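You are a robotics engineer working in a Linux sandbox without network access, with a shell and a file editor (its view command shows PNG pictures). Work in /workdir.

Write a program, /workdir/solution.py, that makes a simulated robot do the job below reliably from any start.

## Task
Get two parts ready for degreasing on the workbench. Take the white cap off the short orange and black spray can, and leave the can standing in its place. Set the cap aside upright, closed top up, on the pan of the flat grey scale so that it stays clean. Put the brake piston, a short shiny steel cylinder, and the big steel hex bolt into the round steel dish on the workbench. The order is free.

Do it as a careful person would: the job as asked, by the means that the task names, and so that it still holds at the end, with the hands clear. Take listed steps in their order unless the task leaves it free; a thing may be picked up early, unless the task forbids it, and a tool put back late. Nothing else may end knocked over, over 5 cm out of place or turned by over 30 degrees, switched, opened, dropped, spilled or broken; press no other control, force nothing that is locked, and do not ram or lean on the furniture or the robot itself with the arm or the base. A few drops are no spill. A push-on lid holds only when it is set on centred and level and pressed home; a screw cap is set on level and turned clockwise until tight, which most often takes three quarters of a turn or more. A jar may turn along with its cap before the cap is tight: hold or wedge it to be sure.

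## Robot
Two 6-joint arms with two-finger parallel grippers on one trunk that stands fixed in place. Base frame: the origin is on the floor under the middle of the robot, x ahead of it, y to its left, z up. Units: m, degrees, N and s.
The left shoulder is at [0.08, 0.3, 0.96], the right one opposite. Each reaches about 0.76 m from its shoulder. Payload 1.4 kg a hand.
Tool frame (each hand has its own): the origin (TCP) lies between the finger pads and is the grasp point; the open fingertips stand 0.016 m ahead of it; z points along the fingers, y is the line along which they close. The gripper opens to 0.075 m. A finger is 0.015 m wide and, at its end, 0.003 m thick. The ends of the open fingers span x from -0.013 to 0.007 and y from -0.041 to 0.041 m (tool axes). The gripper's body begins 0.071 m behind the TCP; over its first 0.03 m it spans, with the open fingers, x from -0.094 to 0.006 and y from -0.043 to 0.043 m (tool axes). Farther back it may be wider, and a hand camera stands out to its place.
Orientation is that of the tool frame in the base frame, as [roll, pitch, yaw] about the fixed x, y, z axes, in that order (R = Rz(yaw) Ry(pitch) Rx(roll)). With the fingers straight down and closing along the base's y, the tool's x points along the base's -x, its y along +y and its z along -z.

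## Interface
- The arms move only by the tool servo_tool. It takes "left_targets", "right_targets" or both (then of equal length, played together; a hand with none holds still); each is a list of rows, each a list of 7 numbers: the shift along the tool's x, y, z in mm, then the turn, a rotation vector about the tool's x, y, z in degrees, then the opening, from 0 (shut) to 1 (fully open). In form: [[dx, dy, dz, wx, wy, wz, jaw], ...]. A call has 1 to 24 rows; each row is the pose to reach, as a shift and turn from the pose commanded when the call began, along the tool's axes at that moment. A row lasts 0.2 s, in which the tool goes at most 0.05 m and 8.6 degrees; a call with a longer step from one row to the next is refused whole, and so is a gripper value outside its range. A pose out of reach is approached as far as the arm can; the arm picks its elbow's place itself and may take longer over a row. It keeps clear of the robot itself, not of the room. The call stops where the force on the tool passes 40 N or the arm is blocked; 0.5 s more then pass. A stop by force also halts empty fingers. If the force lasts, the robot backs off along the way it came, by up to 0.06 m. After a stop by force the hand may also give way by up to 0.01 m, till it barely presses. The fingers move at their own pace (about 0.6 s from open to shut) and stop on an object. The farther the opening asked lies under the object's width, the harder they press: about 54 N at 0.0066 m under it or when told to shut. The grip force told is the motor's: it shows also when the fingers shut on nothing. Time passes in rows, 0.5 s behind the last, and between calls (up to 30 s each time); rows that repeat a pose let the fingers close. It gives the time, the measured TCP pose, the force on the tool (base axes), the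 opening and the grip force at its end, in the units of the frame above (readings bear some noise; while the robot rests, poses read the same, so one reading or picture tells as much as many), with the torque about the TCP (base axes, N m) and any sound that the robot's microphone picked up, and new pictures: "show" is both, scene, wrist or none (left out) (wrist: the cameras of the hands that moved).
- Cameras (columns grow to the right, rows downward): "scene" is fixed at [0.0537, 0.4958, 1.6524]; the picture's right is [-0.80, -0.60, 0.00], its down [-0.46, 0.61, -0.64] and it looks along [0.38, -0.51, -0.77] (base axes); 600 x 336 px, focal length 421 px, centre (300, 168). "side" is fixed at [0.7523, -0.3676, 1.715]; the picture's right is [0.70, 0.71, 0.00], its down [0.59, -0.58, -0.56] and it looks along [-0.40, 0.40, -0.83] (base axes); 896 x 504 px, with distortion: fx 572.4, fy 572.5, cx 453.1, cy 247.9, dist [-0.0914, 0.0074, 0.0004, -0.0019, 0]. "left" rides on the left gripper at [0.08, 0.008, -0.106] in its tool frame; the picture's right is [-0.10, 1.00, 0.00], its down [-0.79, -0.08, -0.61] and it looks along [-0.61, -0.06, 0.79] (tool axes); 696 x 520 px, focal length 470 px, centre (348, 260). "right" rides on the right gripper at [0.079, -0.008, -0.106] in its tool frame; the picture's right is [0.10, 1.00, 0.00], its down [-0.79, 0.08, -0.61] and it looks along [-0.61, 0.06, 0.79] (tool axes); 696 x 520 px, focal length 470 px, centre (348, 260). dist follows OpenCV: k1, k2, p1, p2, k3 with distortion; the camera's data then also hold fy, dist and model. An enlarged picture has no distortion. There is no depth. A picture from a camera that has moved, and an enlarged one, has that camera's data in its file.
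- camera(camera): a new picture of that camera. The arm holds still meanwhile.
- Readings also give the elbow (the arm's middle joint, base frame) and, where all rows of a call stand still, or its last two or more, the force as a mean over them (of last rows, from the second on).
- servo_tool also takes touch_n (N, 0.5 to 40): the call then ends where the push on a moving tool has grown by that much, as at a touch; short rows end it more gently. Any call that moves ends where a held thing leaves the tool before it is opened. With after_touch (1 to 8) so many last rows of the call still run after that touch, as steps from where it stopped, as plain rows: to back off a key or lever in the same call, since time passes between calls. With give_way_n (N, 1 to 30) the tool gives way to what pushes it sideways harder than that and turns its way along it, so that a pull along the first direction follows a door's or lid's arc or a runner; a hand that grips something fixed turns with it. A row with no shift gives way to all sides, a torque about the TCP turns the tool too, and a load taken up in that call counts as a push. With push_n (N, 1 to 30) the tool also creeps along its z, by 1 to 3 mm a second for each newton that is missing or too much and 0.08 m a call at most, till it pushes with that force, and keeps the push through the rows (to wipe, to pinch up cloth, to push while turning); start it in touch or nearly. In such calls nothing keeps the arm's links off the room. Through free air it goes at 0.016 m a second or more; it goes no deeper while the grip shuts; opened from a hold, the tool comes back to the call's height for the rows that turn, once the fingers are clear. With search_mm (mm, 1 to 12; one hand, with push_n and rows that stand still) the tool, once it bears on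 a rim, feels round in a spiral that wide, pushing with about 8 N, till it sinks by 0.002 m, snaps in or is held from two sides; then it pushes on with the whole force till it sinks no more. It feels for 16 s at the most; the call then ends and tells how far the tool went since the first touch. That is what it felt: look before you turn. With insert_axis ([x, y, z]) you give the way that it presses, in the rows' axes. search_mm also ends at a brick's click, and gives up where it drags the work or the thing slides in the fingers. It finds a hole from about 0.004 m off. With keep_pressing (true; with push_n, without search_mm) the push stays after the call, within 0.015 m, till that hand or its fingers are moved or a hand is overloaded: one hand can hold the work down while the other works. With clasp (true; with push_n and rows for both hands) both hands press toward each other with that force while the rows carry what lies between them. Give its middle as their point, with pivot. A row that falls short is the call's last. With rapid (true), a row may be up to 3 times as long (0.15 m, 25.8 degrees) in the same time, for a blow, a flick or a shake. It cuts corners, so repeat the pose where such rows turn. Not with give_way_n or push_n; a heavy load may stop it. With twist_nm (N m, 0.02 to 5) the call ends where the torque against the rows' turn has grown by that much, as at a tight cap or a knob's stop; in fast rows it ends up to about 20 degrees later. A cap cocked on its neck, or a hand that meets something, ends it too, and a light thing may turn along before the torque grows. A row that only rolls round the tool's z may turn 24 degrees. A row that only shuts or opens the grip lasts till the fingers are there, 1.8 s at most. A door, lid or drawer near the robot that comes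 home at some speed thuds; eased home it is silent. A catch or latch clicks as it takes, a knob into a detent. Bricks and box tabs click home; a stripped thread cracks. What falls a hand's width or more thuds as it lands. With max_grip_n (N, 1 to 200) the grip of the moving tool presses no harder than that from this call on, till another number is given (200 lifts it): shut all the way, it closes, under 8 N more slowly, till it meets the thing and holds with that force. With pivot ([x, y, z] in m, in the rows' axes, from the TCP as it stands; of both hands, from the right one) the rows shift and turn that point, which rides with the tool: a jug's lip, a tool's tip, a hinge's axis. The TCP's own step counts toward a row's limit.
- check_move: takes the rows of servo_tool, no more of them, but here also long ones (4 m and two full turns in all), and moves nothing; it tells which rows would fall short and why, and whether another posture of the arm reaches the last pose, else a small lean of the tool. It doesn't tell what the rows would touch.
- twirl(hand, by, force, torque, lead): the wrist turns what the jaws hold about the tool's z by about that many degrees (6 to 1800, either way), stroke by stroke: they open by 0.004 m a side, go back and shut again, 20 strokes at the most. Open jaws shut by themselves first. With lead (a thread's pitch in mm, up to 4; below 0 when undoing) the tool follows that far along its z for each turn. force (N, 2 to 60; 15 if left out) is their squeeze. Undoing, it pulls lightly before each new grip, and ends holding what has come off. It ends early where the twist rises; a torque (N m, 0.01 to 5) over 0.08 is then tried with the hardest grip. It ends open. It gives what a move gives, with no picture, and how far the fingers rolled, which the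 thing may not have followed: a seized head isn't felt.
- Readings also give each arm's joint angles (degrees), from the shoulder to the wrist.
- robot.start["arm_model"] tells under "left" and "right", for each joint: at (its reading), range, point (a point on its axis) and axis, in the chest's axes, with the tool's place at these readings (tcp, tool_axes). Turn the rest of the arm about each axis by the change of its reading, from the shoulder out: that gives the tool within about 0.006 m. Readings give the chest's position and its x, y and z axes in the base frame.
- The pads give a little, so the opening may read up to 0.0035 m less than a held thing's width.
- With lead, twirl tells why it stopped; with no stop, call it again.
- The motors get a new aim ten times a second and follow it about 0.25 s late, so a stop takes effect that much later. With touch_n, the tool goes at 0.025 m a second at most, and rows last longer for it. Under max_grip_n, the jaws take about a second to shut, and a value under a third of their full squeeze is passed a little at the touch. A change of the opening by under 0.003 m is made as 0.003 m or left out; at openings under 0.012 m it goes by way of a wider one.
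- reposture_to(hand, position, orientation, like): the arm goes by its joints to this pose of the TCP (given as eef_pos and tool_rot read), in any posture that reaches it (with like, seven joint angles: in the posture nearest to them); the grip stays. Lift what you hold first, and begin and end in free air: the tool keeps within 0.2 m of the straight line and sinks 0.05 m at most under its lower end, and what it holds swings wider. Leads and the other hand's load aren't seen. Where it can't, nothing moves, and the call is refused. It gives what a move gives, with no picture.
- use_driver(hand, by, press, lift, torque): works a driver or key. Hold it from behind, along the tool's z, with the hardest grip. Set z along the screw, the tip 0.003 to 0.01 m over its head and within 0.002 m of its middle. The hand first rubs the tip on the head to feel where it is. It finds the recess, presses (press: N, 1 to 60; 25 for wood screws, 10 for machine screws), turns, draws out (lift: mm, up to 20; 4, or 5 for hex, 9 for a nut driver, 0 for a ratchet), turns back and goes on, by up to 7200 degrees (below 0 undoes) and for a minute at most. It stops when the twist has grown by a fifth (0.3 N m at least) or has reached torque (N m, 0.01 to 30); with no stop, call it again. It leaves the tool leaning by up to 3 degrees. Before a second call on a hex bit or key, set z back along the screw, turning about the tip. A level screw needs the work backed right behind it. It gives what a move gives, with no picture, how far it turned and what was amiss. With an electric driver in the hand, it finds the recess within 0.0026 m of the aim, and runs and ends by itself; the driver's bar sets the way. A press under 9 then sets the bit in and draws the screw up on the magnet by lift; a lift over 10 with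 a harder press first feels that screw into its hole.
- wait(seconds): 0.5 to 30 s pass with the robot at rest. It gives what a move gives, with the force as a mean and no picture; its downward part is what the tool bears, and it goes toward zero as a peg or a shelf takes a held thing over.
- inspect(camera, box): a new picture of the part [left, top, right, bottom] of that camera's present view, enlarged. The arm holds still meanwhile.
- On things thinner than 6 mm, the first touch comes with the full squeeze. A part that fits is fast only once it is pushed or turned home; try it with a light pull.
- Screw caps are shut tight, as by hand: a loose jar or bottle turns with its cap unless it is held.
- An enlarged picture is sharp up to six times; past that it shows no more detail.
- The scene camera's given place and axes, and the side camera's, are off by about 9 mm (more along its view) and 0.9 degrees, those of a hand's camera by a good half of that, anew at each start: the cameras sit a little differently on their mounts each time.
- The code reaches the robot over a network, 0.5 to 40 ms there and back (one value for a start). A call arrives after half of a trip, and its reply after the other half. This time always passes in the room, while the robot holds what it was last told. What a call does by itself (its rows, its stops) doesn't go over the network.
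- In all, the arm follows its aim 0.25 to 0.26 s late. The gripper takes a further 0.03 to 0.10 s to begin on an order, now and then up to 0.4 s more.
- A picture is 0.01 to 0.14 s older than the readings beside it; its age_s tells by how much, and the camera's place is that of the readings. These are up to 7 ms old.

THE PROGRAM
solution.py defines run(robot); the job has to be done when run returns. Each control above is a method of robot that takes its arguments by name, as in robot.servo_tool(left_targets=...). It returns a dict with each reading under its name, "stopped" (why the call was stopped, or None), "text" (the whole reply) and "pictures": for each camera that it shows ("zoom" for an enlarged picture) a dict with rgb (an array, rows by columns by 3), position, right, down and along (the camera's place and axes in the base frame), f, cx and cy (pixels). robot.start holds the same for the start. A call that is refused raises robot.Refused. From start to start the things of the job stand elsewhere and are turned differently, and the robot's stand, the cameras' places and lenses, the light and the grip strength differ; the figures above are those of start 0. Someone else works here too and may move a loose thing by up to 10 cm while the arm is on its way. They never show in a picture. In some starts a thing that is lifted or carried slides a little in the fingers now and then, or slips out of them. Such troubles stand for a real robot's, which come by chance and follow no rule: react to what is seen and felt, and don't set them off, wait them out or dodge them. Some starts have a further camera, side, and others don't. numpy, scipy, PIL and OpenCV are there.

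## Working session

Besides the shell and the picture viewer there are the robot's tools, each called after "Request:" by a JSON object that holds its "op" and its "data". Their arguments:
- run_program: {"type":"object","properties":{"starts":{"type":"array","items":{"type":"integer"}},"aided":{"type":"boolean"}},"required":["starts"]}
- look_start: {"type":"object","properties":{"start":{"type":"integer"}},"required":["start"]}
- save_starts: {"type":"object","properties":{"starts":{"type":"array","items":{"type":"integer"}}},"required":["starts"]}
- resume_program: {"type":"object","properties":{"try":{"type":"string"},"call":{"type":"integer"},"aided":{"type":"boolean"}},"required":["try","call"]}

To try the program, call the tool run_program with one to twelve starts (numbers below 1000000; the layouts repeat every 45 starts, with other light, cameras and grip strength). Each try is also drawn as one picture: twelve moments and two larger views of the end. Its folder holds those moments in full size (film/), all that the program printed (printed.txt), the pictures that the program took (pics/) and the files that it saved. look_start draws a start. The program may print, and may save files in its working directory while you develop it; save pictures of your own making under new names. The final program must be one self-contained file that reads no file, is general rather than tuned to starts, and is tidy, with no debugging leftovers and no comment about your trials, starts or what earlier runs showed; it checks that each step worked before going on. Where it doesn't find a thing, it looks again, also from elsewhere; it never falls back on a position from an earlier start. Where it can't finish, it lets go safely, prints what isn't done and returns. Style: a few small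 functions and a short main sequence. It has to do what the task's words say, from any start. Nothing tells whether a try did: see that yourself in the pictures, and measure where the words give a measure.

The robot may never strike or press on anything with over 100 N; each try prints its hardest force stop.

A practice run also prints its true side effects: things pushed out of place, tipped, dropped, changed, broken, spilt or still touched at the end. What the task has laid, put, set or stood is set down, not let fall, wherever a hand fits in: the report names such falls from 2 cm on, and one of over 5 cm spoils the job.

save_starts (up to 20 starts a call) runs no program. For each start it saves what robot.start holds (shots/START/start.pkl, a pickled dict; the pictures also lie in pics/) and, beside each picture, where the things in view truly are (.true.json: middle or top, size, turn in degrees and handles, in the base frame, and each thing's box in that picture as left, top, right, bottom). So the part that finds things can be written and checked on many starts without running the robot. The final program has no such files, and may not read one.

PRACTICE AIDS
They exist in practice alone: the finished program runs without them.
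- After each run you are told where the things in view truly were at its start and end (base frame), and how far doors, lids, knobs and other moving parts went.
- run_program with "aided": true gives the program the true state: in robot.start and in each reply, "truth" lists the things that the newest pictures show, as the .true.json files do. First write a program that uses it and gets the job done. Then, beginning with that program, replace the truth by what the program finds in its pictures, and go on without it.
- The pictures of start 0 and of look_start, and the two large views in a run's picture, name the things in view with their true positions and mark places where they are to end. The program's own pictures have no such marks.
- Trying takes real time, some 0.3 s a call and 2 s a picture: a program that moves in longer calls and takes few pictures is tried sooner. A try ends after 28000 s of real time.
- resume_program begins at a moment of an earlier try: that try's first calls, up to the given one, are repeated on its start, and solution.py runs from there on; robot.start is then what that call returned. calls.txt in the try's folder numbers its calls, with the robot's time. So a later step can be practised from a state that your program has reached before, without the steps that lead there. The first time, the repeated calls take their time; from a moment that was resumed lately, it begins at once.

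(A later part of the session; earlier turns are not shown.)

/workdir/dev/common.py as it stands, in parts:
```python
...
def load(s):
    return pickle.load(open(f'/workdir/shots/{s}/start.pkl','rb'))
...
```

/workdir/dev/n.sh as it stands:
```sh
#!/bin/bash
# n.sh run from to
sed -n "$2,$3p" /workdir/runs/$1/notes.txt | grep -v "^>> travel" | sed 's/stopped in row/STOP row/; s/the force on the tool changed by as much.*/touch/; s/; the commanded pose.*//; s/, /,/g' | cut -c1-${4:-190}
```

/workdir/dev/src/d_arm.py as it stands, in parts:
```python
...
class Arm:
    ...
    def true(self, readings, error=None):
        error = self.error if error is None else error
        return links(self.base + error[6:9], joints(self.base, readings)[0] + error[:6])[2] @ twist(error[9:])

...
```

Request:
{"op": "run_program", "data": {"starts": [96,97,98,99,100,101], "aided": true}}

```text
start 96: the program ran to its end; ended at 236 s after 188 calls; force stops 0; side effects: none; picture: runs/042_start96/film.png
truly, at the start (base frame, m): small capped brake cleaner can middle [0.479, 0.067, 0.931], turned 55.0 degrees; lid middle [0.479, 0.067, 1.003], turned 55.0 degrees; scale pan top [0.47, 0.25, 0.883], turned -90.0 degrees; brake piston middle [0.337, -0.116, 0.865], turned -75.0 degrees; steel parts dish middle [0.48, -0.264, 0.871], turned 129.0 degrees; M10 hex bolt middle [0.629, -0.131, 0.858], turned 113.0 degrees; scale tare key middle [0.37, 0.197, 0.879], slid to -0.0 (shut 0.0, open 0.002); parts scale middle [0.445, 0.25, 0.866], turned -90.0 degrees; sponge middle [0.63, -0.305, 0.866]; brake cleaner can middle [0.62, 0.265, 0.996], turned -90.0 degrees; copper paste tin middle [0.625, 0.16, 0.863], turned -90.0 degrees; left workbench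 drawer middle [0.625, 0.289, 0.724], slid to 0.0 (shut 0.0, open 0.685); middle workbench drawer middle [0.625, -0.15, 0.724], slid to 0.0 (shut 0.0, open 0.685); brake disc middle [0.67, -0.47, 0.852], turned -90.0 degrees; bench can spray button middle [0.62, 0.265, 1.153], slid to -0.0 (shut 0.0, open 0.003); wire brush middle [0.725, -0.21, 0.87], turned -90.0 degrees
truly, at the end (base frame, m): small capped brake cleaner can middle [0.477, 0.065, 0.931], turned 54.0 degrees; lid middle [0.464, 0.253, 0.906], turned 66.0 degrees; scale pan top [0.47, 0.25, 0.883], turned -90.0 degrees; brake piston middle [0.447, -0.272, 0.879], turned -149.0 degrees; steel parts dish middle [0.48, -0.264, 0.871], turned 129.0 degrees; M10 hex bolt middle [0.503, -0.265, 0.872], turned 113.0 degrees; scale tare key middle [0.37, 0.197, 0.879], slid to -0.0 (shut 0.0, open 0.002); parts scale middle [0.445, 0.25, 0.866], turned -90.0 degrees; brake cleaner can middle [0.62, 0.265, 0.996], turned -90.0 degrees; bench can spray button middle [0.62, 0.265, 1.153], slid to -0.0 (shut 0.0, open 0.003); sponge middle [0.63, -0.305, 0.866]
truly, parts that move: scale tare key slides from 0 (shut) to 2 (open) mm: -0 at the start, -0 to -0 on the way, -0 at the end; left workbench drawer slides from 0 (shut) to 685 (open) mm: 0 at the start, 0 to 0 on the way, 0 at the end; middle workbench drawer slides from 0 (shut) to 685 (open) mm: 0 at the start, 0 to 0 on the way, 0 at the end; bench can spray button slides from 0 (shut) to 3 (open) mm: -0 at the start, -0 to -0 on the way, -0 at the end; bronze bush slides from 0 (shut) to 26 (open) mm: 0 at the start, 0 to 0 on the way, 0 at the end

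start 97: the program ran to its end; ended at 271 s after 213 calls; force stops 0; side effects: none; picture: runs/042_start97/film.png
truly, at the start (base frame, m): small capped brake cleaner can middle [0.474, 0.077, 0.931], turned -166.0 degrees; lid middle [0.474, 0.077, 1.003], turned -166.0 degrees; scale pan top [0.57, 0.25, 0.883], turned -90.0 degrees; brake piston middle [0.581, -0.06, 0.865], turned 103.0 degrees; steel parts dish middle [0.491, -0.298, 0.871], turned 31.0 degrees; M10 hex bolt middle [0.726, -0.071, 0.858], turned 107.0 degrees; scale tare key middle [0.47, 0.197, 0.879], slid to -0.0 (shut 0.0, open 0.002); parts scale middle [0.545, 0.25, 0.866], turned -90.0 degrees; brake cleaner can middle [0.72, 0.265, 0.996], turned -90.0 degrees; copper paste tin middle [0.725, 0.16, 0.863], turned -90.0 degrees; left workbench drawer middle [0.725, 0.289, 0.724], slid to 0.0 (shut 0.0, open 0.685); bench can spray button middle [0.72, 0.265, 1.153], slid to -0.0 (shut 0.0, open 0.003); sponge middle [0.73, -0.305, 0.866]; red workshop rag middle [0.8, 0.454, 0.855], its own corners [[0.67, 0.579, 0.853], [0.672, 0.332, 0.855], [0.929, 0.333, 0.853], [0.93, 0.58, 0.854]], 97% lying open; radiator cap middle [0.835, 0.23, 0.856], turned -90.0 degrees
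truly, at the end (base frame, m): small capped brake cleaner can middle [0.473, 0.073, 0.931], turned -166.0 degrees; lid middle [0.572, 0.253, 0.906], turned -133.0 degrees; scale pan top [0.57, 0.25, 0.883], turned -90.0 degrees; brake piston middle [0.505, -0.324, 0.879], turned 10.0 degrees; steel parts dish middle [0.491, -0.298, 0.871], turned 31.0 degrees; M10 hex bolt middle [0.487, -0.291, 0.872], turned 37.0 degrees; scale tare key middle [0.47, 0.197, 0.879], slid to -0.0 (shut 0.0, open 0.002); parts scale middle [0.545, 0.25, 0.866], turned -90.0 degrees
truly, parts that move: scale tare key slides from 0 (shut) to 2 (open) mm: -0 at the start, -0 to -0 on the way, -0 at the end; left workbench drawer slides from 0 (shut) to 685 (open) mm: 0 at the start, 0 to 0 on the way, 0 at the end; bench can spray button slides from 0 (shut) to 3 (open) mm: -0 at the start, -0 to -0 on the way, -0 at the end; middle workbench drawer slides from 0 (shut) to 685 (open) mm: 0 at the start, 0 to 0 on the way, 0 at the end; right workbench drawer slides from 0 (shut) to 685 (open) mm: 0 at the start, 0 to 0 on the way, 0 at the end; bath timer dial turns from 0 (shut) to 90 (open) degrees: 0 at the start, 0 to 0 on the way, 0 at the end; bronze bush slides from 0 (shut) to 26 (open) mm: 0 at the start, 0 to 0 on the way, 0 at the end

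start 98: the program ran to its end; ended at 256 s after 201 calls; force stops 0; side effects: none; picture: runs/042_start98/film.png
truly, at the start (base frame, m): small capped brake cleaner can middle [0.526, 0.035, 0.931], turned 15.0 degrees; lid middle [0.526, 0.035, 1.003], turned 15.0 degrees; scale pan top [0.47, 0.25, 0.883], turned -90.0 degrees; brake piston middle [0.502, -0.133, 0.865], turned -56.0 degrees; steel parts dish middle [0.456, -0.306, 0.871], turned -91.0 degrees; M10 hex bolt middle [0.645, -0.119, 0.858], turned 15.0 degrees; scale tare key middle [0.37, 0.197, 0.879], slid to -0.0 (shut 0.0, open 0.002); parts scale middle [0.445, 0.25, 0.866], turned -90.0 degrees; sponge middle [0.63, -0.305, 0.866]; brake cleaner can middle [0.62, 0.265, 0.996], turned -90.0 degrees; copper paste tin middle [0.625, 0.16, 0.863], turned -90.0 degrees; left workbench drawer middle [0.625, 0.289, 0.724], slid to 0.0 (shut 0.0, open 0.685); middle workbench drawer middle [0.625, -0.15, 0.724], slid to 0.0 (shut 0.0, open 0.685); brake disc middle [0.67, -0.47, 0.852], turned -90.0 degrees; bench can spray button middle [0.62, 0.265, 1.153], slid to -0.0 (shut 0.0, open 0.003); wire brush middle [0.725, -0.21, 0.87], turned -90.0 degrees
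truly, at the end (base frame, m): small capped brake cleaner can middle [0.525, 0.029, 0.931], turned 14.0 degrees; lid middle [0.476, 0.243, 0.906], turned 38.0 degrees; scale pan top [0.47, 0.25, 0.883], turned -90.0 degrees; brake piston middle [0.428, -0.316, 0.879], turned -54.0 degrees; steel parts dish middle [0.456, -0.306, 0.871], turned -91.0 degrees; M10 hex bolt middle [0.475, -0.299, 0.872], turned -63.0 degrees; scale tare key middle [0.37, 0.197, 0.879], slid to -0.0 (shut 0.0, open 0.002); parts scale middle [0.445, 0.25, 0.866], turned -90.0 degrees; brake cleaner can middle [0.62, 0.265, 0.996], turned -90.0 degrees; bench can spray button middle [0.62, 0.265, 1.153], slid to -0.0 (shut 0.0, open 0.003); sponge middle [0.63, -0.305, 0.866]
truly, parts that move: scale tare key slides from 0 (shut) to 2 (open) mm: -0 at the start, -0 to -0 on the way, -0 at the end; left workbench drawer slides from 0 (shut) to 685 (open) mm: 0 at the start, 0 to 0 on the way, 0 at the end; middle workbench drawer slides from 0 (shut) to 685 (open) mm: 0 at the start, 0 to 0 on the way, 0 at the end; bench can spray button slides from 0 (shut) to 3 (open) mm: -0 at the start, -0 to -0 on the way, -0 at the end; bronze bush slides from 0 (shut) to 26 (open) mm: 0 at the start, 0 to 0 on the way, 0 at the end

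start 99: the program ran to its end; ended at 233 s after 189 calls; force stops 0; side effects: none; picture: runs/042_start99/film.png
truly, at the start (base frame, m): small capped brake cleaner can middle [0.466, 0.049, 0.931], turned 80.0 degrees; lid middle [0.466, 0.049, 1.003], turned 80.0 degrees; scale pan top [0.52, 0.3, 0.883], turned -90.0 degrees; brake piston middle [0.578, -0.106, 0.865], turned -11.0 degrees; steel parts dish middle [0.454, -0.228, 0.871], turned -89.0 degrees; M10 hex bolt middle [0.538, -0.048, 0.858], turned 17.0 degrees; scale tare key middle [0.42, 0.247, 0.879], slid to -0.0 (shut 0.0, open 0.002); parts scale middle [0.495, 0.3, 0.866], turned -90.0 degrees; sponge middle [0.68, -0.255, 0.866]; brake cleaner can middle [0.67, 0.315, 0.996], turned -90.0 degrees; copper paste tin middle [0.675, 0.21, 0.863], turned -90.0 degrees; left workbench drawer middle [0.675, 0.339, 0.724], slid to 0.0 (shut 0.0, open 0.685); brake disc middle [0.72, -0.42, 0.852], turned -90.0 degrees; middle workbench drawer middle [0.675, -0.1, 0.724], slid to 0.0 (shut 0.0, open 0.685)
truly, at the end (base frame, m): small capped brake cleaner can middle [0.465, 0.046, 0.931], turned 82.0 degrees; lid middle [0.521, 0.303, 0.906], turned -125.0 degrees; scale pan top [0.52, 0.3, 0.883], turned -90.0 degrees; brake piston middle [0.478, -0.251, 0.879], turned -51.0 degrees; steel parts dish middle [0.454, -0.228, 0.871], turned -89.0 degrees; M10 hex bolt middle [0.441, -0.214, 0.872], turned 44.0 degrees; scale tare key middle [0.42, 0.247, 0.879], slid to -0.0 (shut 0.0, open 0.002); parts scale middle [0.495, 0.3, 0.866], turned -90.0 degrees; brake cleaner can middle [0.67, 0.315, 0.996], turned -90.0 degrees
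truly, parts that move: scale tare key slides from 0 (shut) to 2 (open) mm: -0 at the start, -0 to -0 on the way, -0 at the end; left workbench drawer slides from 0 (shut) to 685 (open) mm: 0 at the start, 0 to 0 on the way, 0 at the end; middle workbench drawer slides from 0 (shut) to 685 (open) mm: 0 at the start, 0 to 0 on the way, 0 at the end; bench can spray button slides from 0 (shut) to 3 (open) mm: -0 at the start, -0 to -0 on the way, -0 at the end; right workbench drawer slides from 0 (shut) to 685 (open) mm: 0 at the start, 0 to 0 on the way, 0 at the end; bronze bush slides from 0 (shut) to 26 (open) mm: 0 at the start, 0 to 0 on the way, 0 at the end

start 100: the program ran to its end; ended at 351 s after 265 calls; force stops 0; side effects: sponge tipped; sponge was pushed out of place; picture: runs/042_start100/film.png
truly, at the start (base frame, m): small capped brake cleaner can middle [0.49, 0.118, 0.931], turned -4.0 degrees; lid middle [0.49, 0.118, 1.003], turned -4.0 degrees; scale pan top [0.57, 0.25, 0.883], turned -90.0 degrees; brake piston middle [0.627, -0.032, 0.865], turned -37.0 degrees; steel parts dish middle [0.532, -0.215, 0.871], turned 147.0 degrees; M10 hex bolt middle [0.744, -0.132, 0.858], turned 96.0 degrees; scale tare key middle [0.47, 0.197, 0.879], slid to -0.0 (shut 0.0, open 0.002); parts scale middle [0.545, 0.25, 0.866], turned -90.0 degrees; sponge middle [0.73, -0.305, 0.866]; brake cleaner can middle [0.72, 0.265, 0.996], turned -90.0 degrees; copper paste tin middle [0.725, 0.16, 0.863], turned -90.0 degrees; left workbench drawer middle [0.725, 0.289, 0.724], slid to 0.0 (shut 0.0, open 0.685); middle workbench drawer middle [0.725, -0.15, 0.724], slid to 0.0 (shut 0.0, open 0.685); brake disc middle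 [0.77, -0.47, 0.852], turned -90.0 degrees; bench can spray button middle [0.72, 0.265, 1.153], slid to -0.0 (shut 0.0, open 0.003); red workshop rag middle [0.8, 0.454, 0.855], its own corners [[0.67, 0.579, 0.853], [0.672, 0.332, 0.855], [0.929, 0.333, 0.853], [0.93, 0.58, 0.854]], 97% lying open
truly, at the end (base frame, m): small capped brake cleaner can middle [0.489, 0.117, 0.931], turned -2.0 degrees; lid middle [0.57, 0.248, 0.906], turned 13.0 degrees; scale pan top [0.57, 0.25, 0.883], turned -90.0 degrees; brake piston middle [0.536, -0.238, 0.879], turned -91.0 degrees; steel parts dish middle [0.517, -0.22, 0.871], turned 145.0 degrees; M10 hex bolt middle [0.501, -0.208, 0.872], turned 67.0 degrees; scale tare key middle [0.47, 0.197, 0.879], slid to -0.0 (shut 0.0, open 0.002); parts scale middle [0.545, 0.25, 0.866], turned -90.0 degrees
truly, parts that move: scale tare key slides from 0 (shut) to 2 (open) mm: -0 at the start, -0 to -0 on the way, -0 at the end; left workbench drawer slides from 0 (shut) to 685 (open) mm: 0 at the start, 0 to 0 on the way, 0 at the end; middle workbench drawer slides from 0 (shut) to 685 (open) mm: 0 at the start, 0 to 0 on the way, 0 at the end; bench can spray button slides from 0 (shut) to 3 (open) mm: -0 at the start, -0 to -0 on the way, -0 at the end; right workbench drawer slides from 0 (shut) to 685 (open) mm: 0 at the start, 0 to 0 on the way, 0 at the end; bath timer dial turns from 0 (shut) to 90 (open) degrees: 0 at the start, 0 to 0 on the way, 0 at the end; bronze bush slides from 0 (shut) to 26 (open) mm: 0 at the start, 0 to 0 on the way, 0 at the end
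Starting over: the bolt is no longer in sight

start 101: the program ran to its end; ended at 229 s after 193 calls; force stops 0; side effects: none; picture: runs/042_start101/film.png
truly, at the start (base frame, m): small capped brake cleaner can middle [0.423, -0.044, 0.931], turned 72.0 degrees; lid middle [0.423, -0.044, 1.003], turned 72.0 degrees; scale pan top [0.47, 0.25, 0.883], turned -90.0 degrees; brake piston middle [0.365, 0.047, 0.865], turned -69.0 degrees; steel parts dish middle [0.487, -0.213, 0.871], turned -17.0 degrees; M10 hex bolt middle [0.524, -0.062, 0.858], turned -48.0 degrees; scale tare key middle [0.37, 0.197, 0.879], slid to -0.0 (shut 0.0, open 0.002); parts scale middle [0.445, 0.25, 0.866], turned -90.0 degrees; sponge middle [0.63, -0.305, 0.866]; brake cleaner can middle [0.62, 0.265, 0.996], turned -90.0 degrees; copper paste tin middle [0.625, 0.16, 0.863], turned -90.0 degrees; left workbench drawer middle [0.625, 0.289, 0.724], slid to 0.0 (shut 0.0, open 0.685); middle workbench drawer middle [0.625, -0.15, 0.724], slid to 0.0 (shut 0.0, open 0.685); brake disc middle [0.67, -0.47, 0.852], turned -90.0 degrees; bench can spray button middle [0.62, 0.265, 1.153], slid to -0.0 (shut 0.0, open 0.003); red workshop rag middle [0.7, 0.454, 0.855], its own corners [[0.57, 0.579, 0.853], [0.572, 0.332, 0.855], [0.829, 0.333, 0.853], [0.83, 0.58, 0.854]], 97% lying open
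truly, at the end (base frame, m): small capped brake cleaner can middle [0.419, -0.052, 0.931], turned 73.0 degrees; lid middle [0.472, 0.251, 0.906], turned 124.0 degrees; scale pan top [0.47, 0.25, 0.883], turned -90.0 degrees; brake piston middle [0.459, -0.227, 0.879], turned -110.0 degrees; steel parts dish middle [0.487, -0.213, 0.871], turned -17.0 degrees; M10 hex bolt middle [0.514, -0.213, 0.872], turned 130.0 degrees; scale tare key middle [0.37, 0.197, 0.879], slid to -0.0 (shut 0.0, open 0.002); parts scale middle [0.445, 0.25, 0.866], turned -90.0 degrees; brake cleaner can middle [0.62, 0.265, 0.996], turned -90.0 degrees; bench can spray button middle [0.62, 0.265, 1.153], slid to -0.0 (shut 0.0, open 0.003)
truly, parts that move: scale tare key slides from 0 (shut) to 2 (open) mm: -0 at the start, -0 to -0 on the way, -0 at the end; left workbench drawer slides from 0 (shut) to 685 (open) mm: 0 at the start, 0 to 0 on the way, 0 at the end; middle workbench drawer slides from 0 (shut) to 685 (open) mm: 0 at the start, 0 to 0 on the way, 0 at the end; bench can spray button slides from 0 (shut) to 3 (open) mm: -0 at the start, -0 to -0 on the way, -0 at the end; bronze bush slides from 0 (shut) to 26 (open) mm: 0 at the start, 0 to 0 on the way, 0 at the end
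```

```bash
cd /workdir/dev; python sm.py 042; grep -n "fetch" ../runs/042_start100/notes.txt; ./n.sh 042_start100 85 150 200; ls ../runs/042_start100 ../runs/042_start100/film
```

```text
042_start100 || S ca.75 ta.71 sc.76 di.80 caC.59 caP.17 ca.34 piD.32 pi.70 boD.24 bo.45 | PISTON pick0.8 l.72 deli1.0 l.83 | BOLT pick-0.4 drag0.3 DRAG l.49 l.02 LOOK:bo.20 L115 in drag the bolt is no longer in sight || S ca.75 ta.69 sc.79 di.78 caC.64 piD.67 boD.30 bo.46 | BOLT pick-1.3 drag0.1 DRAG l.45 l.45 pick0.2 l.48 deli1.1 l.08 LOOK:boD.38 | CAP pull1.0 deli1.0 l.65 || S ca.72 ta.64 sc.75 di.79 caC.18 caP.79 piD.65 boD.46 #265
042_start101 || S ca.75 ta.74 sc.76 di.80 caC.66 piD.28 pi.78 boD.18 bo.46 | PISTON pick0.9 l.67 deli1.1 l.94 | BOLT pick0.2 l.61 deli1.0 l.14 LOOK:boD.47 | CAP pull0.9 deli1.0 l.68 || S ca.77 ta.68 sc.71 di.83 caC.24 caP.79 piD.88 boD.50 #193
042_start96 || S ca.67 ta.61 sc.71 di.78 caC.64 piD.29 pi.74 boD.18 bo.45 | PISTON pick1.0 l.67 deli1.0 l.98 | BOLT pick0.3 l.47 deli1.0 l.10 LOOK:boD.48 | CAP pull1.0 deli1.0 l.41 || S ca.73 ta.59 sc.66 di.77 caC.25 caP.80 piD.89 boD.50 #188
042_start97 || S ca.71 ta.51 sc.73 di.80 caC.68 piD.27 pi.72 boD.24 bo.48 | PISTON pick0.8 l.04 LOOK:pi.63 pick0.8 l.67 deli1.0 l.86 | BOLT pick-0.3 drag0.3 DRAG l.48 l.48 pick0.3 l.61 deli0.8 l.23 | CAP pull1.0 deli1.0 l.42 || S ca.71 ta.56 sc.67 di.83 caC.15 caP.77 piD.70 boD.52 #213
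042_start98 || S ca.67 ta.57 sc.74 di.78 caC.61 piD.25 pi.63 ToD.25 To.49 boD.17 bo.38 | PISTON pick0.9 l.65 deli1.1 l.67 | BOLT pick0.8 l.43 deli1.0 l.26 | CAP pull0.9 deli1.0 l.45 || S ca.68 ta.58 sc.65 di.77 caC.23 caP.74 piD.79 boD.38 #201
042_start99 || S ca.62 ta.33 sc.83 di.87 caC.70 piD.28 pi.76 boD.25 bo.47 | PISTON pick0.8 l.76 deli1.0 l.05 | BOLT pick0.9 l.46 deli1.0 l.15 LOOK:boD.48 | CAP pull1.0 deli1.0 l.47 || S ca.66 ta.42 sc.71 di.86 caC.19 caP.75 piD.86 boD.49 #189
54:>> fetch  piston
91:>> fetch  bolt
157:>> fetch  bolt
228:>> fetch  cap
>> set_down right
   #59 77.3 r 3 r [11.9,0.7,10.4,-0.2,0.0,0.1,0.0]  -> (0.5578 -0.2336 0.8808) F (0.0 -0.3 1.1) w 0.033  
      TRUE piston [0.554,-0.232,0.879] yaw -89.0 tilt 1
   #60 78.4 r 2 r [0.0,0.0,0.0,0.0,0.0,0.0,0.6]  -> (0.5595 -0.2332 0.8813) F (1.3 0.2 1.7) w 0.0469  
   #61 80.5 r 8 r [-44.2,-2.4,-40.5,0.0,0.0,-0.0,0.6]  -> (0.5579 -0.2343 0.9315) F (-1.1 0.1 -3.7) w 0.0469  
refine (piston (0.8323 [0.5585,-0.2366,0.864,0.0]) moved [-3.4,-1.3,0.0,0.0] sight 1.7843) [63 0.0s]
>> fetch  bolt
refine (can (0.7329 [0.4916,0.1164,0.85,0.0]) moved [0.0,-0.3,0.0,0.0] sight 1.0) [64 0.0s]
refine (dish (0.7349 [0.539,-0.222,0.85,0.0]) moved [1.0,-2.5,0.0,0.0] sight 0.775) [65 0.0s]
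refine (scale (0.7613 [0.5758,0.2508,0.85,-0.0072]) moved [0.2,0.2,0.0,-8.0] sight 0.8617) [66 0.0s]
plan (plan_pick [-0.9363,53.6652,0.74,-64.2324,0.0103,-0.0132] [0.19,0.73,0.84,-0.05,-0.39,1.0,1.02,1.47,1.16]) [66 4.2s]
plan (plan_drag [-25.1652,0.08,20.4951,57.608,-86.1578,4.0894,48.9666,0.9735] [0.64,0.95,0.73,0.34,0.76,0.98,0.58,0.65]) [66 5.1s]
>> drag  bolt
   #67 91.5 r 2 r [0.0,0.0,0.0,0.0,0.0,0.0,0.0]  -> (0.5581 -0.2344 0.9339) F (1.3 0.6 -0.8) w 0.0  
minimise (travel [0.0189,0.0,0.0417,0.0408]) [67 1.2s]
   #68 98.0 r 24 r [-56.0,114.6,33.2,-26.0,-36.0,-108.3,0.0]  -> (0.6658 -0.1643 0.9586) F (-4.3 -1.0 0.0) w 0.0  
   #69 99.7 r 6 r [3.3,7.4,59.2,0.3,-0.7,-2.4,0.0]  -> (0.7098 -0.15 0.9201) F (-8.1 -1.9 -0.8) w 0.0  
   #70 100.4 r 1 r [-0.8,10.8,6.6,-0.7,-0.5,0.2,0.0]  -> (0.7114 -0.1487 0.9145) F (0.8 0.0 2.2) w 0.0  
   #71 101.2 r 1 r [-0.2,7.2,1.8,-0.9,-0.2,0.1,0.0]  -> (0.709 -0.1474 0.9073) F (-4.1 -1.4 -0.7) w 0.0  
refine (bolt (0.493 [0.7517,-0.1353,0.85,1.6994]) moved [2.6,0.2,0.0,63.3] sight 1.7267) [73 0.1s]
   #74 103.0 r 4 r [6.3,2.8,49.7,0.0,0.3,0.1,0.0]  -> (0.7458 -0.1381 0.871) F (-13.2 -4.0 1.3) w 0.0  
      TRUE bolt [0.783,-0.175,0.858] yaw 90.0 tilt 0
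   #75 103.8 r 1 r [2.0,-5.3,-2.1,0.6,0.1,-0.1,0.0]  -> (0.7475 -0.1396 0.874) F (-7.6 -0.8 0.3) w 0.0  
   #76 104.9 r 3 r [1.2,14.1,10.4,0.3,0.1,-0.1,0.0]  -> (0.7496 -0.1405 0.8663) F (4.1 1.2 2.6) w 0.0  
   #77 105.8 r 2 r [-0.7,9.0,4.5,-0.7,-0.0,-0.0,0.0]  -> (0.7477 -0.1404 0.8536) F (0.0 1.1 1.5) w 0.0  
   #78 109.5 r 16 r [-57.3,37.7,-49.2,0.1,0.1,-0.2,0.0]  -> (0.6786 -0.1102 0.852) F (3.0 -1.0 0.2) w 0.0  
   #79 111.3 r 6 r [-0.7,-31.3,-62.3,0.0,0.0,-0.0,0.0]  -> (0.6442 -0.1194 0.9026) F (4.9 1.6 -1.2) w 0.0  
refine (bolt (0.0174 [0.6631,-0.0859,0.85,1.7061]) moved [-9.2,13.4,0.0,70.0] sight 1.4827) [81 0.0s]
search (bolt 2 (0.2046 [0.7805,-0.0255,0.85,1.7555])) [81 1.7s]
!! TROUBLE in drag the bolt is no longer in sight
   #82 114.3 l 2 r [0.0,0.0,0.0,0.0,0.0,0.0,1.0]  -> (0.2194 0.3279 1.0404) F (0.1 -0.2 -0.5) w 0.075  
   #83 115.7 r 4 r [-1.7,-40.5,-29.4,-0.0,0.0,0.0,0.0]  -> (0.6399 -0.1214 0.9449) F (0.1 -1.3 -2.0) w 0.0  
   #84 117.0 r 2 r [0.0,0.0,0.0,0.0,0.0,0.0,1.0]  -> (0.6396 -0.1203 0.9452) F (1.2 0.3 -2.1) w 0.075  
>> survey 
   #85 122.3 r 24 r [57.2,204.4,-430.9,-8.2,41.0,106.2,1.0]  -> (0.213 -0.3189 1.04) F (1.2 0.1 2.3) w 0.075  
   #86 123.0 r 1 r [1.5,-0.1,-0.4,0.0,0.1,0.4,1.0]  -> (0.2102 -0.3182 1.0384) F (0.0 2.2 -1.8) w 0.075  
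   #96 125.7 l 9 r [-44.3,-146.9,47.4,9.2,17.5,33.7,1.0]  -> (0.3026 0.1954 1.0143) F (-5.7 3.4 -4.1) w 0.075  
   #98 127.9 l 8 r [8.2,-127.6,-25.6,7.8,-12.3,31.5,1.0]  -> (0.2426 0.0835 1.0389) F (3.1 -4.2 3.6) w 0.075  
   #100 130.5 l 10 r [-9.0,61.7,-18.2,-16.0,-7.5,-41.7,1.0]  -> (0.2921 0.1146 1.0555) F (-0.4 0.1 -1.9) w 0.075  
   #102 132.7 l 8 r [-19.9,193.8,1.9,4.2,3.8,13.2,1.0]  -> (0.3516 0.2984 1.0604) F (-4.2 -2.2 -4.7) w 0.075  
   #104 134.4 l 6 r [49.9,-145.9,1.2,-1.8,-1.0,-7.4,1.0]  -> (0.2492 0.1895 1.0425) F (4.5 0.1 3.2) w 0.075  
   #106 136.4 l 7 r [75.1,121.4,-32.0,-14.5,-3.3,-28.9,1.0]  -> (0.2109 0.3304 1.0386) F (0.3 0.1 -0.8) w 0.075  
tour (left 10 [-0.5,0.5,-0.4,1.6,1.3,1.0]) [106 2.0s]
   #107 140.1 r 7 r [-53.6,144.8,45.5,-4.1,13.1,-16.6,1.0]  -> (0.2972 -0.1902 1.014) F (-1.8 -2.8 -2.0) w 0.075  
   #109 142.5 r 9 r [32.8,101.8,-31.2,-6.3,-0.1,-37.2,1.0]  -> (0.252 -0.0921 1.0364) F (-2.6 -3.0 -2.7) w 0.075  
   #111 144.7 r 8 r [-18.5,-35.2,-15.8,8.2,-5.4,33.7,1.0]  -> (0.2854 -0.1036 1.0551) F (-3.2 -4.0 -4.9) w 0.075  
   #113 146.7 r 7 r [-33.0,-168.0,14.9,-9.8,2.0,-28.2,1.0]  -> (0.3521 -0.2641 1.0556) F (-2.6 0.4 -3.1) w 0.075  
   #115 148.2 r 5 r [36.3,127.4,15.2,2.3,-12.0,3.2,1.0]  -> (0.246 -0.1851 1.036) F (3.1 0.8 4.0) w 0.075  
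   #117 150.8 r 10 r [98.9,-86.6,-41.8,19.0,2.7,42.0,1.0]  -> (0.2113 -0.3173 1.0325) F (1.2 1.8 2.2) w 0.075  
tour (right 13 [0.2,0.4,0.2,-2.9,-0.8,0.1]) [117 2.8s]
search (can 11 (0.7515 [0.4955,0.1157,0.85,0.0])) [117 1.2s]
search (tall can 11 (0.6908 [0.7247,0.2639,0.85,0.0])) [117 0.3s]
../runs/042_start100:
calls.txt
film
film.png
log.pkl
notes.txt
pics
printed.txt
snaps.pkl
solution.py
views.pkl

../runs/042_start100/film:
00_0s.png
01_20s.png
02_53s.png
03_74s.png
04_98s.png
05_116s.png
06_140s.png
07_184s.png
08_221s.png
09_267s.png
10_312s.png
11_351s.png
```

View /workdir/runs/042_start100/film.png

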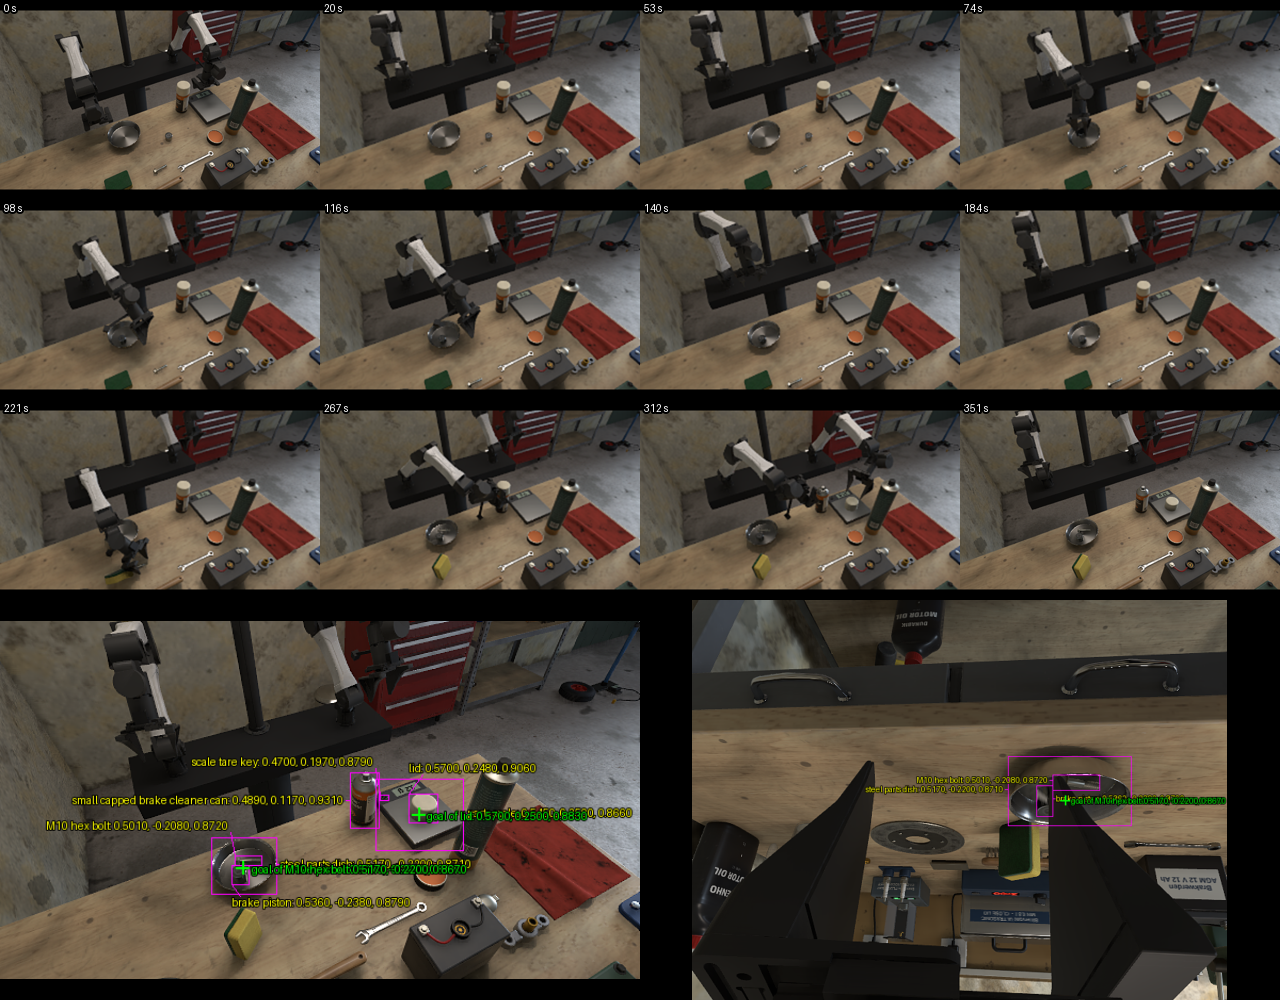

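```bash
cd /workdir/dev; ./n.sh 042_start100 157 228 200; python - <<'E'
import cv2
a=cv2.imread('../runs/042_start100/film/08_221s.png'); print(a.shape); cv2.imwrite('a.png',cv2.resize(a,None,fx=1.6,fy=1.6))
E
```

```text
>> fetch  bolt
refine (can (0.7293 [0.4934,0.1157,0.85,0.0]) moved [-2.1,0.0,0.0,0.0] sight 1.0) [118 0.0s]
refine (dish (0.7622 [0.5399,-0.2222,0.85,0.0]) moved [-0.5,-0.6,0.0,0.0] sight 1.0) [119 0.0s]
refine (scale (0.745 [0.5765,0.2508,0.85,0.004]) moved [2.8,1.4,0.0,0.0] sight 0.8592) [120 0.0s]
plan (plan_pick [-3.0912,52.4487,0.88,-32.4916,0.0131,-0.0072] [0.32,0.74,0.93,0.11,-1.31,1.14,1.04,2.37,1.25]) [120 6.2s]
plan (plan_drag [19.8483,0.08,23.929,66.9036,-53.5857,37.7658,51.8406,0.2812] [0.58,0.11,0.09,0.17,0.74,0.57,0.19,0.16]) [120 7.2s]
>> drag  bolt
   #121 183.9 r 2 r [0.0,0.0,0.0,0.0,0.0,0.0,0.0]  -> (0.2092 -0.318 1.0315) F (-0.7 -0.1 -0.4) w 0.0  
   #122 189.0 r 23 r [-419.0,224.9,322.1,-4.0,-50.3,-74.3,0.0]  -> (0.7506 -0.1962 0.9) F (-2.2 -0.9 0.8) w 0.0  
refine (bolt (0.4509 [0.7902,-0.1791,0.85,1.5627]) moved [-3.2,0.7,0.0,63.3] sight 1.7824) [124 0.1s]
   #125 190.7 r 4 r [-2.9,4.6,52.4,0.1,-0.9,-0.6,0.0]  -> (0.7908 -0.1713 0.8707) F (-5.8 -1.4 1.1) w 0.0  
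   #126 191.4 r 1 r [-0.3,-4.7,-2.5,0.6,0.3,0.0,0.0]  -> (0.7928 -0.1721 0.8752) F (10.2 1.1 -1.9) w 0.0  
   #127 192.6 r 3 r [11.9,14.5,6.7,-0.3,0.2,0.3,0.0]  -> (0.7969 -0.1728 0.8799) F (6.4 1.6 1.7) w 0.0  
   #128 193.9 r 4 r [13.3,20.8,4.5,-2.4,1.3,0.9,0.0]  -> (0.795 -0.1744 0.871) F (-5.8 -2.2 4.0) w 0.0  
   #129 195.0 r 3 r [7.3,13.8,3.5,-1.8,0.8,1.3,0.0]  -> (0.7952 -0.1753 0.8655) F (-8.2 -0.3 5.8) w 0.0  
   #130 198.7 r 16 r [16.5,31.3,-76.9,-0.0,-0.0,0.1,0.0]  -> (0.7187 -0.1952 0.8596) F (7.3 1.7 0.8) w 0.0  
      TRUE bolt [0.714,-0.192,0.858] yaw 91.0 tilt 10
   #131 200.3 r 5 r [-20.2,-28.2,-56.3,-0.0,-0.0,0.0,0.0]  -> (0.6757 -0.2155 0.8809) F (6.1 1.1 -1.7) w 0.0  
      TRUE piston [0.537,-0.238,0.879] yaw -91.0 tilt 0
      TRUE dish [0.517,-0.22,0.871] yaw 145.0 tilt 0
      TRUE bolt [0.697,-0.201,0.858] yaw 88.0 tilt 0
   #132 201.4 r 3 r [-21.8,-25.7,-7.7,4.9,-3.4,-2.5,0.0]  -> (0.6823 -0.2127 0.909) F (4.8 0.1 -2.1) w 0.0  
refine (bolt (0.4527 [0.7037,-0.2058,0.85,1.5561]) moved [-9.7,2.9,0.0,56.6] sight 1.7011) [134 0.1s]
refine (can (0.7172 [0.4932,0.1162,0.85,0.0]) moved [-0.2,0.5,0.0,0.0] sight 1.0) [135 0.0s]
refine (dish (0.4603 [0.5294,-0.2227,0.85,0.0]) moved [-10.6,-0.6,0.0,0.0] sight 0.2869) [136 0.0s]
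refine (scale (0.7302 [0.5765,0.2511,0.85,0.0096]) moved [0.0,0.2,0.0,5.5] sight 0.8588) [137 0.0s]
plan (plan_pick [42.3879,50.1628,0.9601,-10.2817,-0.0123,0.0094] [0.2,0.75,0.98,0.42,0.2,1.4,1.07,2.36,1.23]) [137 5.9s]
   #138 209.6 r 2 r [0.0,0.0,0.0,0.0,0.0,0.0,0.9]  -> (0.6822 -0.2132 0.9086) F (0.3 0.8 -0.1) w 0.0702  
   #139 212.3 r 11 r [0.5,-2.4,-17.8,-21.9,8.3,43.0,0.9]  -> (0.6694 -0.219 0.9302) F (-2.4 -0.1 0.1) w 0.0702  
   #140 213.1 r 1 r [10.8,-1.0,6.8,-0.8,1.4,1.5,0.9]  -> (0.6682 -0.2218 0.9167) F (-3.4 -0.2 -0.3) w 0.0702  
refine (bolt (0.476 [0.7039,-0.208,0.85,1.6061]) moved [0.1,-2.3,0.0,50.0] sight 1.7018) [142 0.1s]
   #143 214.8 r 4 r [11.5,-2.5,48.0,0.2,-0.1,-0.3,0.9]  -> (0.6944 -0.203 0.8897) F (6.6 0.0 1.5) w 0.0702  
   #144 216.0 r 2 r [13.1,1.7,5.8,0.2,1.6,0.8,0.9]  -> (0.6963 -0.2027 0.8816) F (9.1 0.3 2.7) w 0.0702  
   #145 216.7 r 1 r [7.9,2.8,-0.7,-0.3,1.7,1.1,0.9]  -> (0.6934 -0.2046 0.8775) F (-4.6 0.2 2.7) w 0.0702  
   #146 217.4 r 1 r [2.6,2.2,-0.7,-0.4,0.6,0.5,0.9]  -> (0.6909 -0.2035 0.8757) F (10.9 1.5 3.7) w 0.0702  
   #147 218.8 r 4 r [12.9,-0.6,18.3,-0.1,0.2,0.3,0.9]  -> (0.6964 -0.1998 0.8705) F (0.3 0.5 4.7) w 0.0702  
   #148 219.9 r 3 r [13.6,0.7,9.7,-0.7,1.3,1.1,0.9]  -> (0.6993 -0.1968 0.8597) F (-3.1 0.4 5.4) w 0.0702  
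   #149 220.8 r 2 r [8.1,0.2,-0.5,-0.6,1.3,1.0,0.9]  -> (0.698 -0.1971 0.8584) F (11.6 2.0 6.4) w 0.0702  
   #150 222.5 r 2 r [0.0,0.0,0.0,0.0,0.0,0.0,0.0] {'max_grip_n': 200} -> (0.6949 -0.1961 0.8573) F (0.6 1.8 6.6) w 0.0086  
      TRUE bolt [0.692,-0.195,0.858] yaw 42.0 tilt 0
   #151 223.9 r 4 r [-33.4,1.4,-39.7,-0.0,-0.0,0.0,0.0]  -> (0.6617 -0.2089 0.8429) F (8.3 0.4 -1.3) w 0.0086  
      TRUE bolt [0.672,-0.208,0.868] yaw 41.0 tilt 7
   #152 225.7 r 6 r [-61.9,-2.4,-35.4,3.3,-9.6,-6.2,0.0]  -> (0.692 -0.2056 0.9174) F (-9.0 1.3 -0.2) w 0.0086  
      TRUE bolt [0.686,-0.207,0.914] yaw 41.0 tilt 1
>> deliver  bolt
      TRUE bolt [0.686,-0.207,0.916] yaw 41.0 tilt 1
refine (can (0.7232 [0.4932,0.116,0.85,0.0]) moved [0.0,-0.3,0.0,0.0] sight 1.0) [153 0.0s]
refine (scale (0.767 [0.5758,0.2502,0.85,-0.0024]) moved [-0.8,-1.0,0.0,-12.0] sight 0.8592) [155 0.0s]
plan (deliver [57.94,-0.0166,0.006] [1.09,1.1,1.79,1.12]) [155 1.6s]
   #156 229.6 r 8 r [91.0,121.5,-104.7,-20.3,-0.0,-15.6,0.0]  -> (0.5064 -0.2063 0.9104) F (-1.5 1.7 -3.6) w 0.0086  
      TRUE bolt [0.483,-0.206,0.887] yaw 67.0 tilt 4
      TRUE bolt [0.484,-0.206,0.889] yaw 67.0 tilt 4
refine (dish (0.5339 [0.5239,-0.2253,0.85,0.0]) moved [-5.6,-2.6,0.0,0.0] sight 1.725) [158 0.0s]
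   #159 230.8 r 2 r [20.1,2.3,12.5,0.1,-0.3,0.2,0.0]  -> (0.5079 -0.208 0.8999) F (1.6 0.5 0.5) w 0.0086  
      TRUE bolt [0.505,-0.208,0.899] yaw 67.0 tilt 2
   #160 231.7 r 2 r [11.6,4.9,6.2,-0.8,0.6,1.2,0.0]  -> (0.5022 -0.208 0.8897) F (-0.1 0.0 1.5) w 0.0086  
      TRUE bolt [0.5,-0.208,0.889] yaw 67.0 tilt 1
refine (dish (0.7249 [0.5242,-0.2246,0.85,0.0]) moved [0.2,0.7,0.0,0.0] sight 0.775) [161 0.0s]
>> set_down right
   #162 232.9 r 3 r [15.3,-0.9,12.4,-0.1,0.2,0.3,0.0]  -> (0.5039 -0.2085 0.8733) F (-0.8 0.5 2.6) w 0.0086  
      TRUE bolt [0.501,-0.208,0.872] yaw 67.0 tilt 1
   #163 233.6 r 1 r [2.9,1.2,1.7,-0.3,0.6,0.5,0.0]  -> (0.5037 -0.2075 0.8734) F (0.5 -0.6 2.5) w 0.0086  
   #164 234.4 r 1 r [3.5,0.6,1.1,-0.2,0.7,0.1,0.0]  -> (0.504 -0.2082 0.8729) F (-3.6 0.6 4.2) w 0.0086  
   #165 235.5 r 2 r [0.0,0.0,0.0,0.0,0.0,0.0,0.3]  -> (0.5054 -0.208 0.8733) F (-1.8 1.2 2.7) w 0.0224  
   #166 237.6 r 8 r [-46.1,1.4,-38.4,0.0,0.0,-0.0,0.3]  -> (0.4983 -0.2081 0.9109) F (-0.7 0.5 -3.3) w 0.0224  
   #167 238.7 r 3 r [-19.0,-4.3,-12.9,2.1,-1.4,-2.4,0.3]  -> (0.5049 -0.2088 0.9344) F (-0.6 0.3 -2.7) w 0.0224  
refine (bolt (0.0767 [0.5032,-0.2301,0.864,-0.1767]) moved [-4.1,-10.9,0.0,-176.7] sight 0.8929) [169 0.1s]
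search (bolt 2 (0.3789 [0.5098,-0.2148,0.864,1.1439])) [169 0.2s]
>> fetch  cap
(400, 640, 3)
```

View /workdir/dev/a.png

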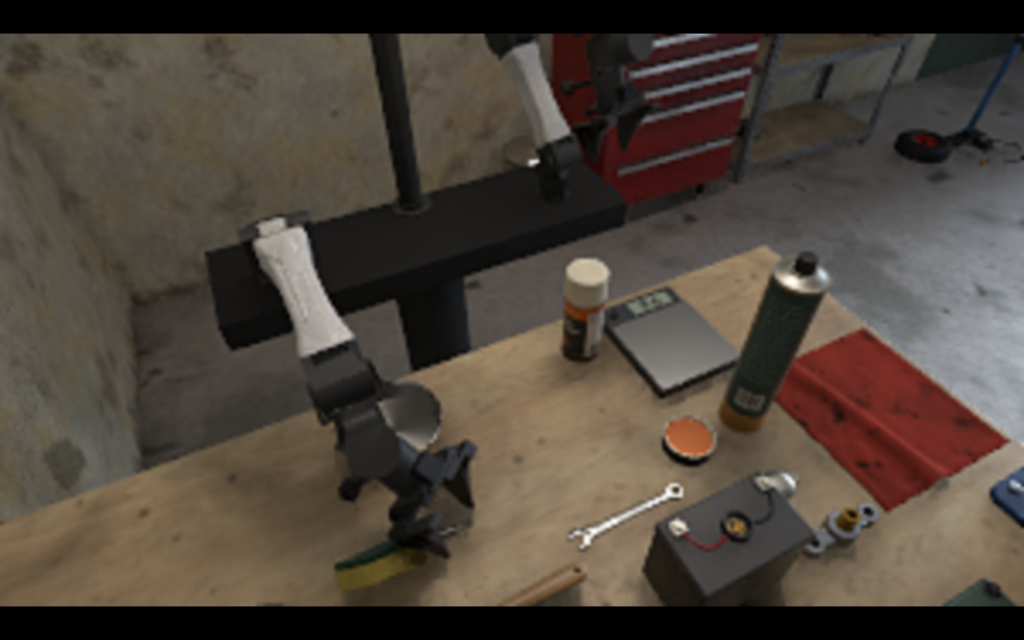

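```bash
cd /workdir; python - <<'E'
import json,glob,collections,numpy as np
D=collections.defaultdict(list)
for d in sorted(glob.glob('shots/*')):
    T={}
    for f in glob.glob(d+'/pics/*.true.json'):
        j=json.load(open(f))
        for t in (j if isinstance(j,list) else j.get('things',j)): T[t['name']]=t
    if 'scale pan' not in T: continue
    o=np.array(T['scale pan']['top'])*[1,1,0]
    for n,t in T.items(): D[n].append((np.array(t.get('centre') or t.get('top'))-o,t.get('size'),t.get('yaw')))
for n,l in D.items():
    c=np.array([x[0] for x in l])
    if c[:,2].min()>.8 and c[:,0].min()<.5: print(n,len(l),c.min(0).round(3),c.max(0).round(3),l[0][1],sorted(set(x[2] for x in l))[:3])
E
cat dev/t_dish.py | head -30
```

```text
small capped brake cleaner can 50 [-0.111 -0.323  0.931] [ 0.129 -0.132  0.931] [0.066, 0.066, 0.162] [-173.0, -166.0, -153.0]
lid 50 [-0.111 -0.323  1.003] [ 0.129 -0.132  1.003] [0.066, 0.066, 0.046] [-173.0, -166.0, -153.0]
scale pan 50 [0.    0.    0.883] [0.    0.    0.883] [0.15, 0.144] [-90.0]
brake piston 50 [-0.138 -0.415  0.865] [ 0.099 -0.172  0.865] [0.034, 0.034, 0.03] [-178.0, -132.0, -124.0]
steel parts dish 50 [-0.099 -0.591  0.871] [ 0.076 -0.386  0.871] [0.15, 0.146, 0.042] [-152.0, -149.0, -91.0]
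M10 hex bolt 50 [-0.024 -0.474  0.858] [ 0.183 -0.26   0.858] [0.06, 0.018, 0.016] [-172.0, -159.0, -147.0]
scale tare key 47 [-0.1   -0.053  0.879] [-0.1   -0.053  0.879] None [None]
parts scale 50 [-0.025  0.     0.866] [-0.025  0.     0.866] [0.16, 0.2, 0.033] [-90.0]
sponge 50 [ 0.16  -0.555  0.866] [ 0.16  -0.555  0.866] None [None]
copper paste tin 50 [ 0.155 -0.09   0.863] [ 0.155 -0.09   0.863] [0.069, 0.072, 0.026] [-90.0]
brake cleaner can 50 [0.15  0.015 0.996] [0.15  0.015 0.996] [0.065, 0.065, 0.292] [-90.0]
brake disc 43 [ 0.2   -0.72   0.852] [ 0.2   -0.72   0.852] [0.19, 0.19, 0.005] [-90.0]
bench can spray button 17 [0.15  0.015 1.153] [0.15  0.015 1.153] None [None]
red workshop rag 8 [0.23  0.204 0.855] [0.23  0.204 0.855] None [None]
wire brush 28 [ 0.255 -0.46   0.87 ] [ 0.255 -0.46   0.87 ] [0.266, 0.03, 0.04] [-90.0]
spanner 5 [ 0.21  -0.23   0.854] [ 0.21  -0.23   0.854] [0.174, 0.03, 0.009] [-90.0]
float bowl 8 [ 0.33  -0.528  0.867] [ 0.33  -0.528  0.867] [0.067, 0.055, 0.034] [-80.0]
measuring jug 8 [ 0.16  -0.92   0.922] [ 0.16  -0.92   0.922] [0.173, 0.12, 0.145] [-90.0]
front sprocket 2 [ 0.33  -0.42   0.854] [ 0.33  -0.42   0.854] [0.086, 0.086, 0.009] [-90.0]
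radiator cap 2 [ 0.265 -0.02   0.856] [ 0.265 -0.02   0.856] [0.062, 0.044, 0.012] [-90.0]
from t_plan import *
import glob
def views(rec):
    out=[]
    for jpg,lens,pose,free in rec:
        v=View({'rgb':cv2.imdecode(jpg,1),'f':lens[0,0],'cx':lens[0,2]+.5,'cy':lens[1,2]+.5},pose); v.clear=cv2.imdecode(free,0)*np.uint8(FAR); out.append(v)
    return out
def bare(shape,**k):
    import copy; s=copy.copy(shape); s.parts=s.parts[:1]; return s
if __name__=='__main__':
  ims=[]
  for f in sorted(glob.glob(sys.argv[1]+'/views.pkl')):
    V=pickle.load(open(f,'rb')); first,last=views(V[0][3]),views(V[-1][3]); spots,T=V[-1][1:3]; row=f.split('/')[-2]; spots['dish']=SHAPES['dish'].search(last,places_round(T['dish'][0],.03))[1]
    for n in('piston','bolt'):
        if n not in spots or spots[n][2]<BENCH+.01: continue
        off=spots['dish'][:2]-T['dish'][0][:2]; sp=spots[n]; row+=f' | {n} err {(sp[:2]-off-T[n][0][:2])*1000//1}'+(f' {(np.degrees(sp[3])-T[n][2]+90)%180-90:.0f}' if n=='bolt' else '')
        for sh in (SHAPES[n],bare(SHAPES[n])):
            r=[[max(sh.refine(vs,sp+[0,0,0,a],reach=.012)[0] for a in ((0,np.pi) if n=='bolt' else (0,))) for vs in (vv,)] for vv in (last,first)]
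            row+=' %.2f/%.2f'%(r[0][0],r[1][0])
    print(row,flush=True)
    c=last[0].project(spots['dish'][:3]).astype(int); ims.append(cv2.resize(last[0].rgb[max(c[1]-110,0):c[1]+90,max(c[0]-110,0):c[0]+110],(220,200)))
  sheet(ims,7,'a.png')
```

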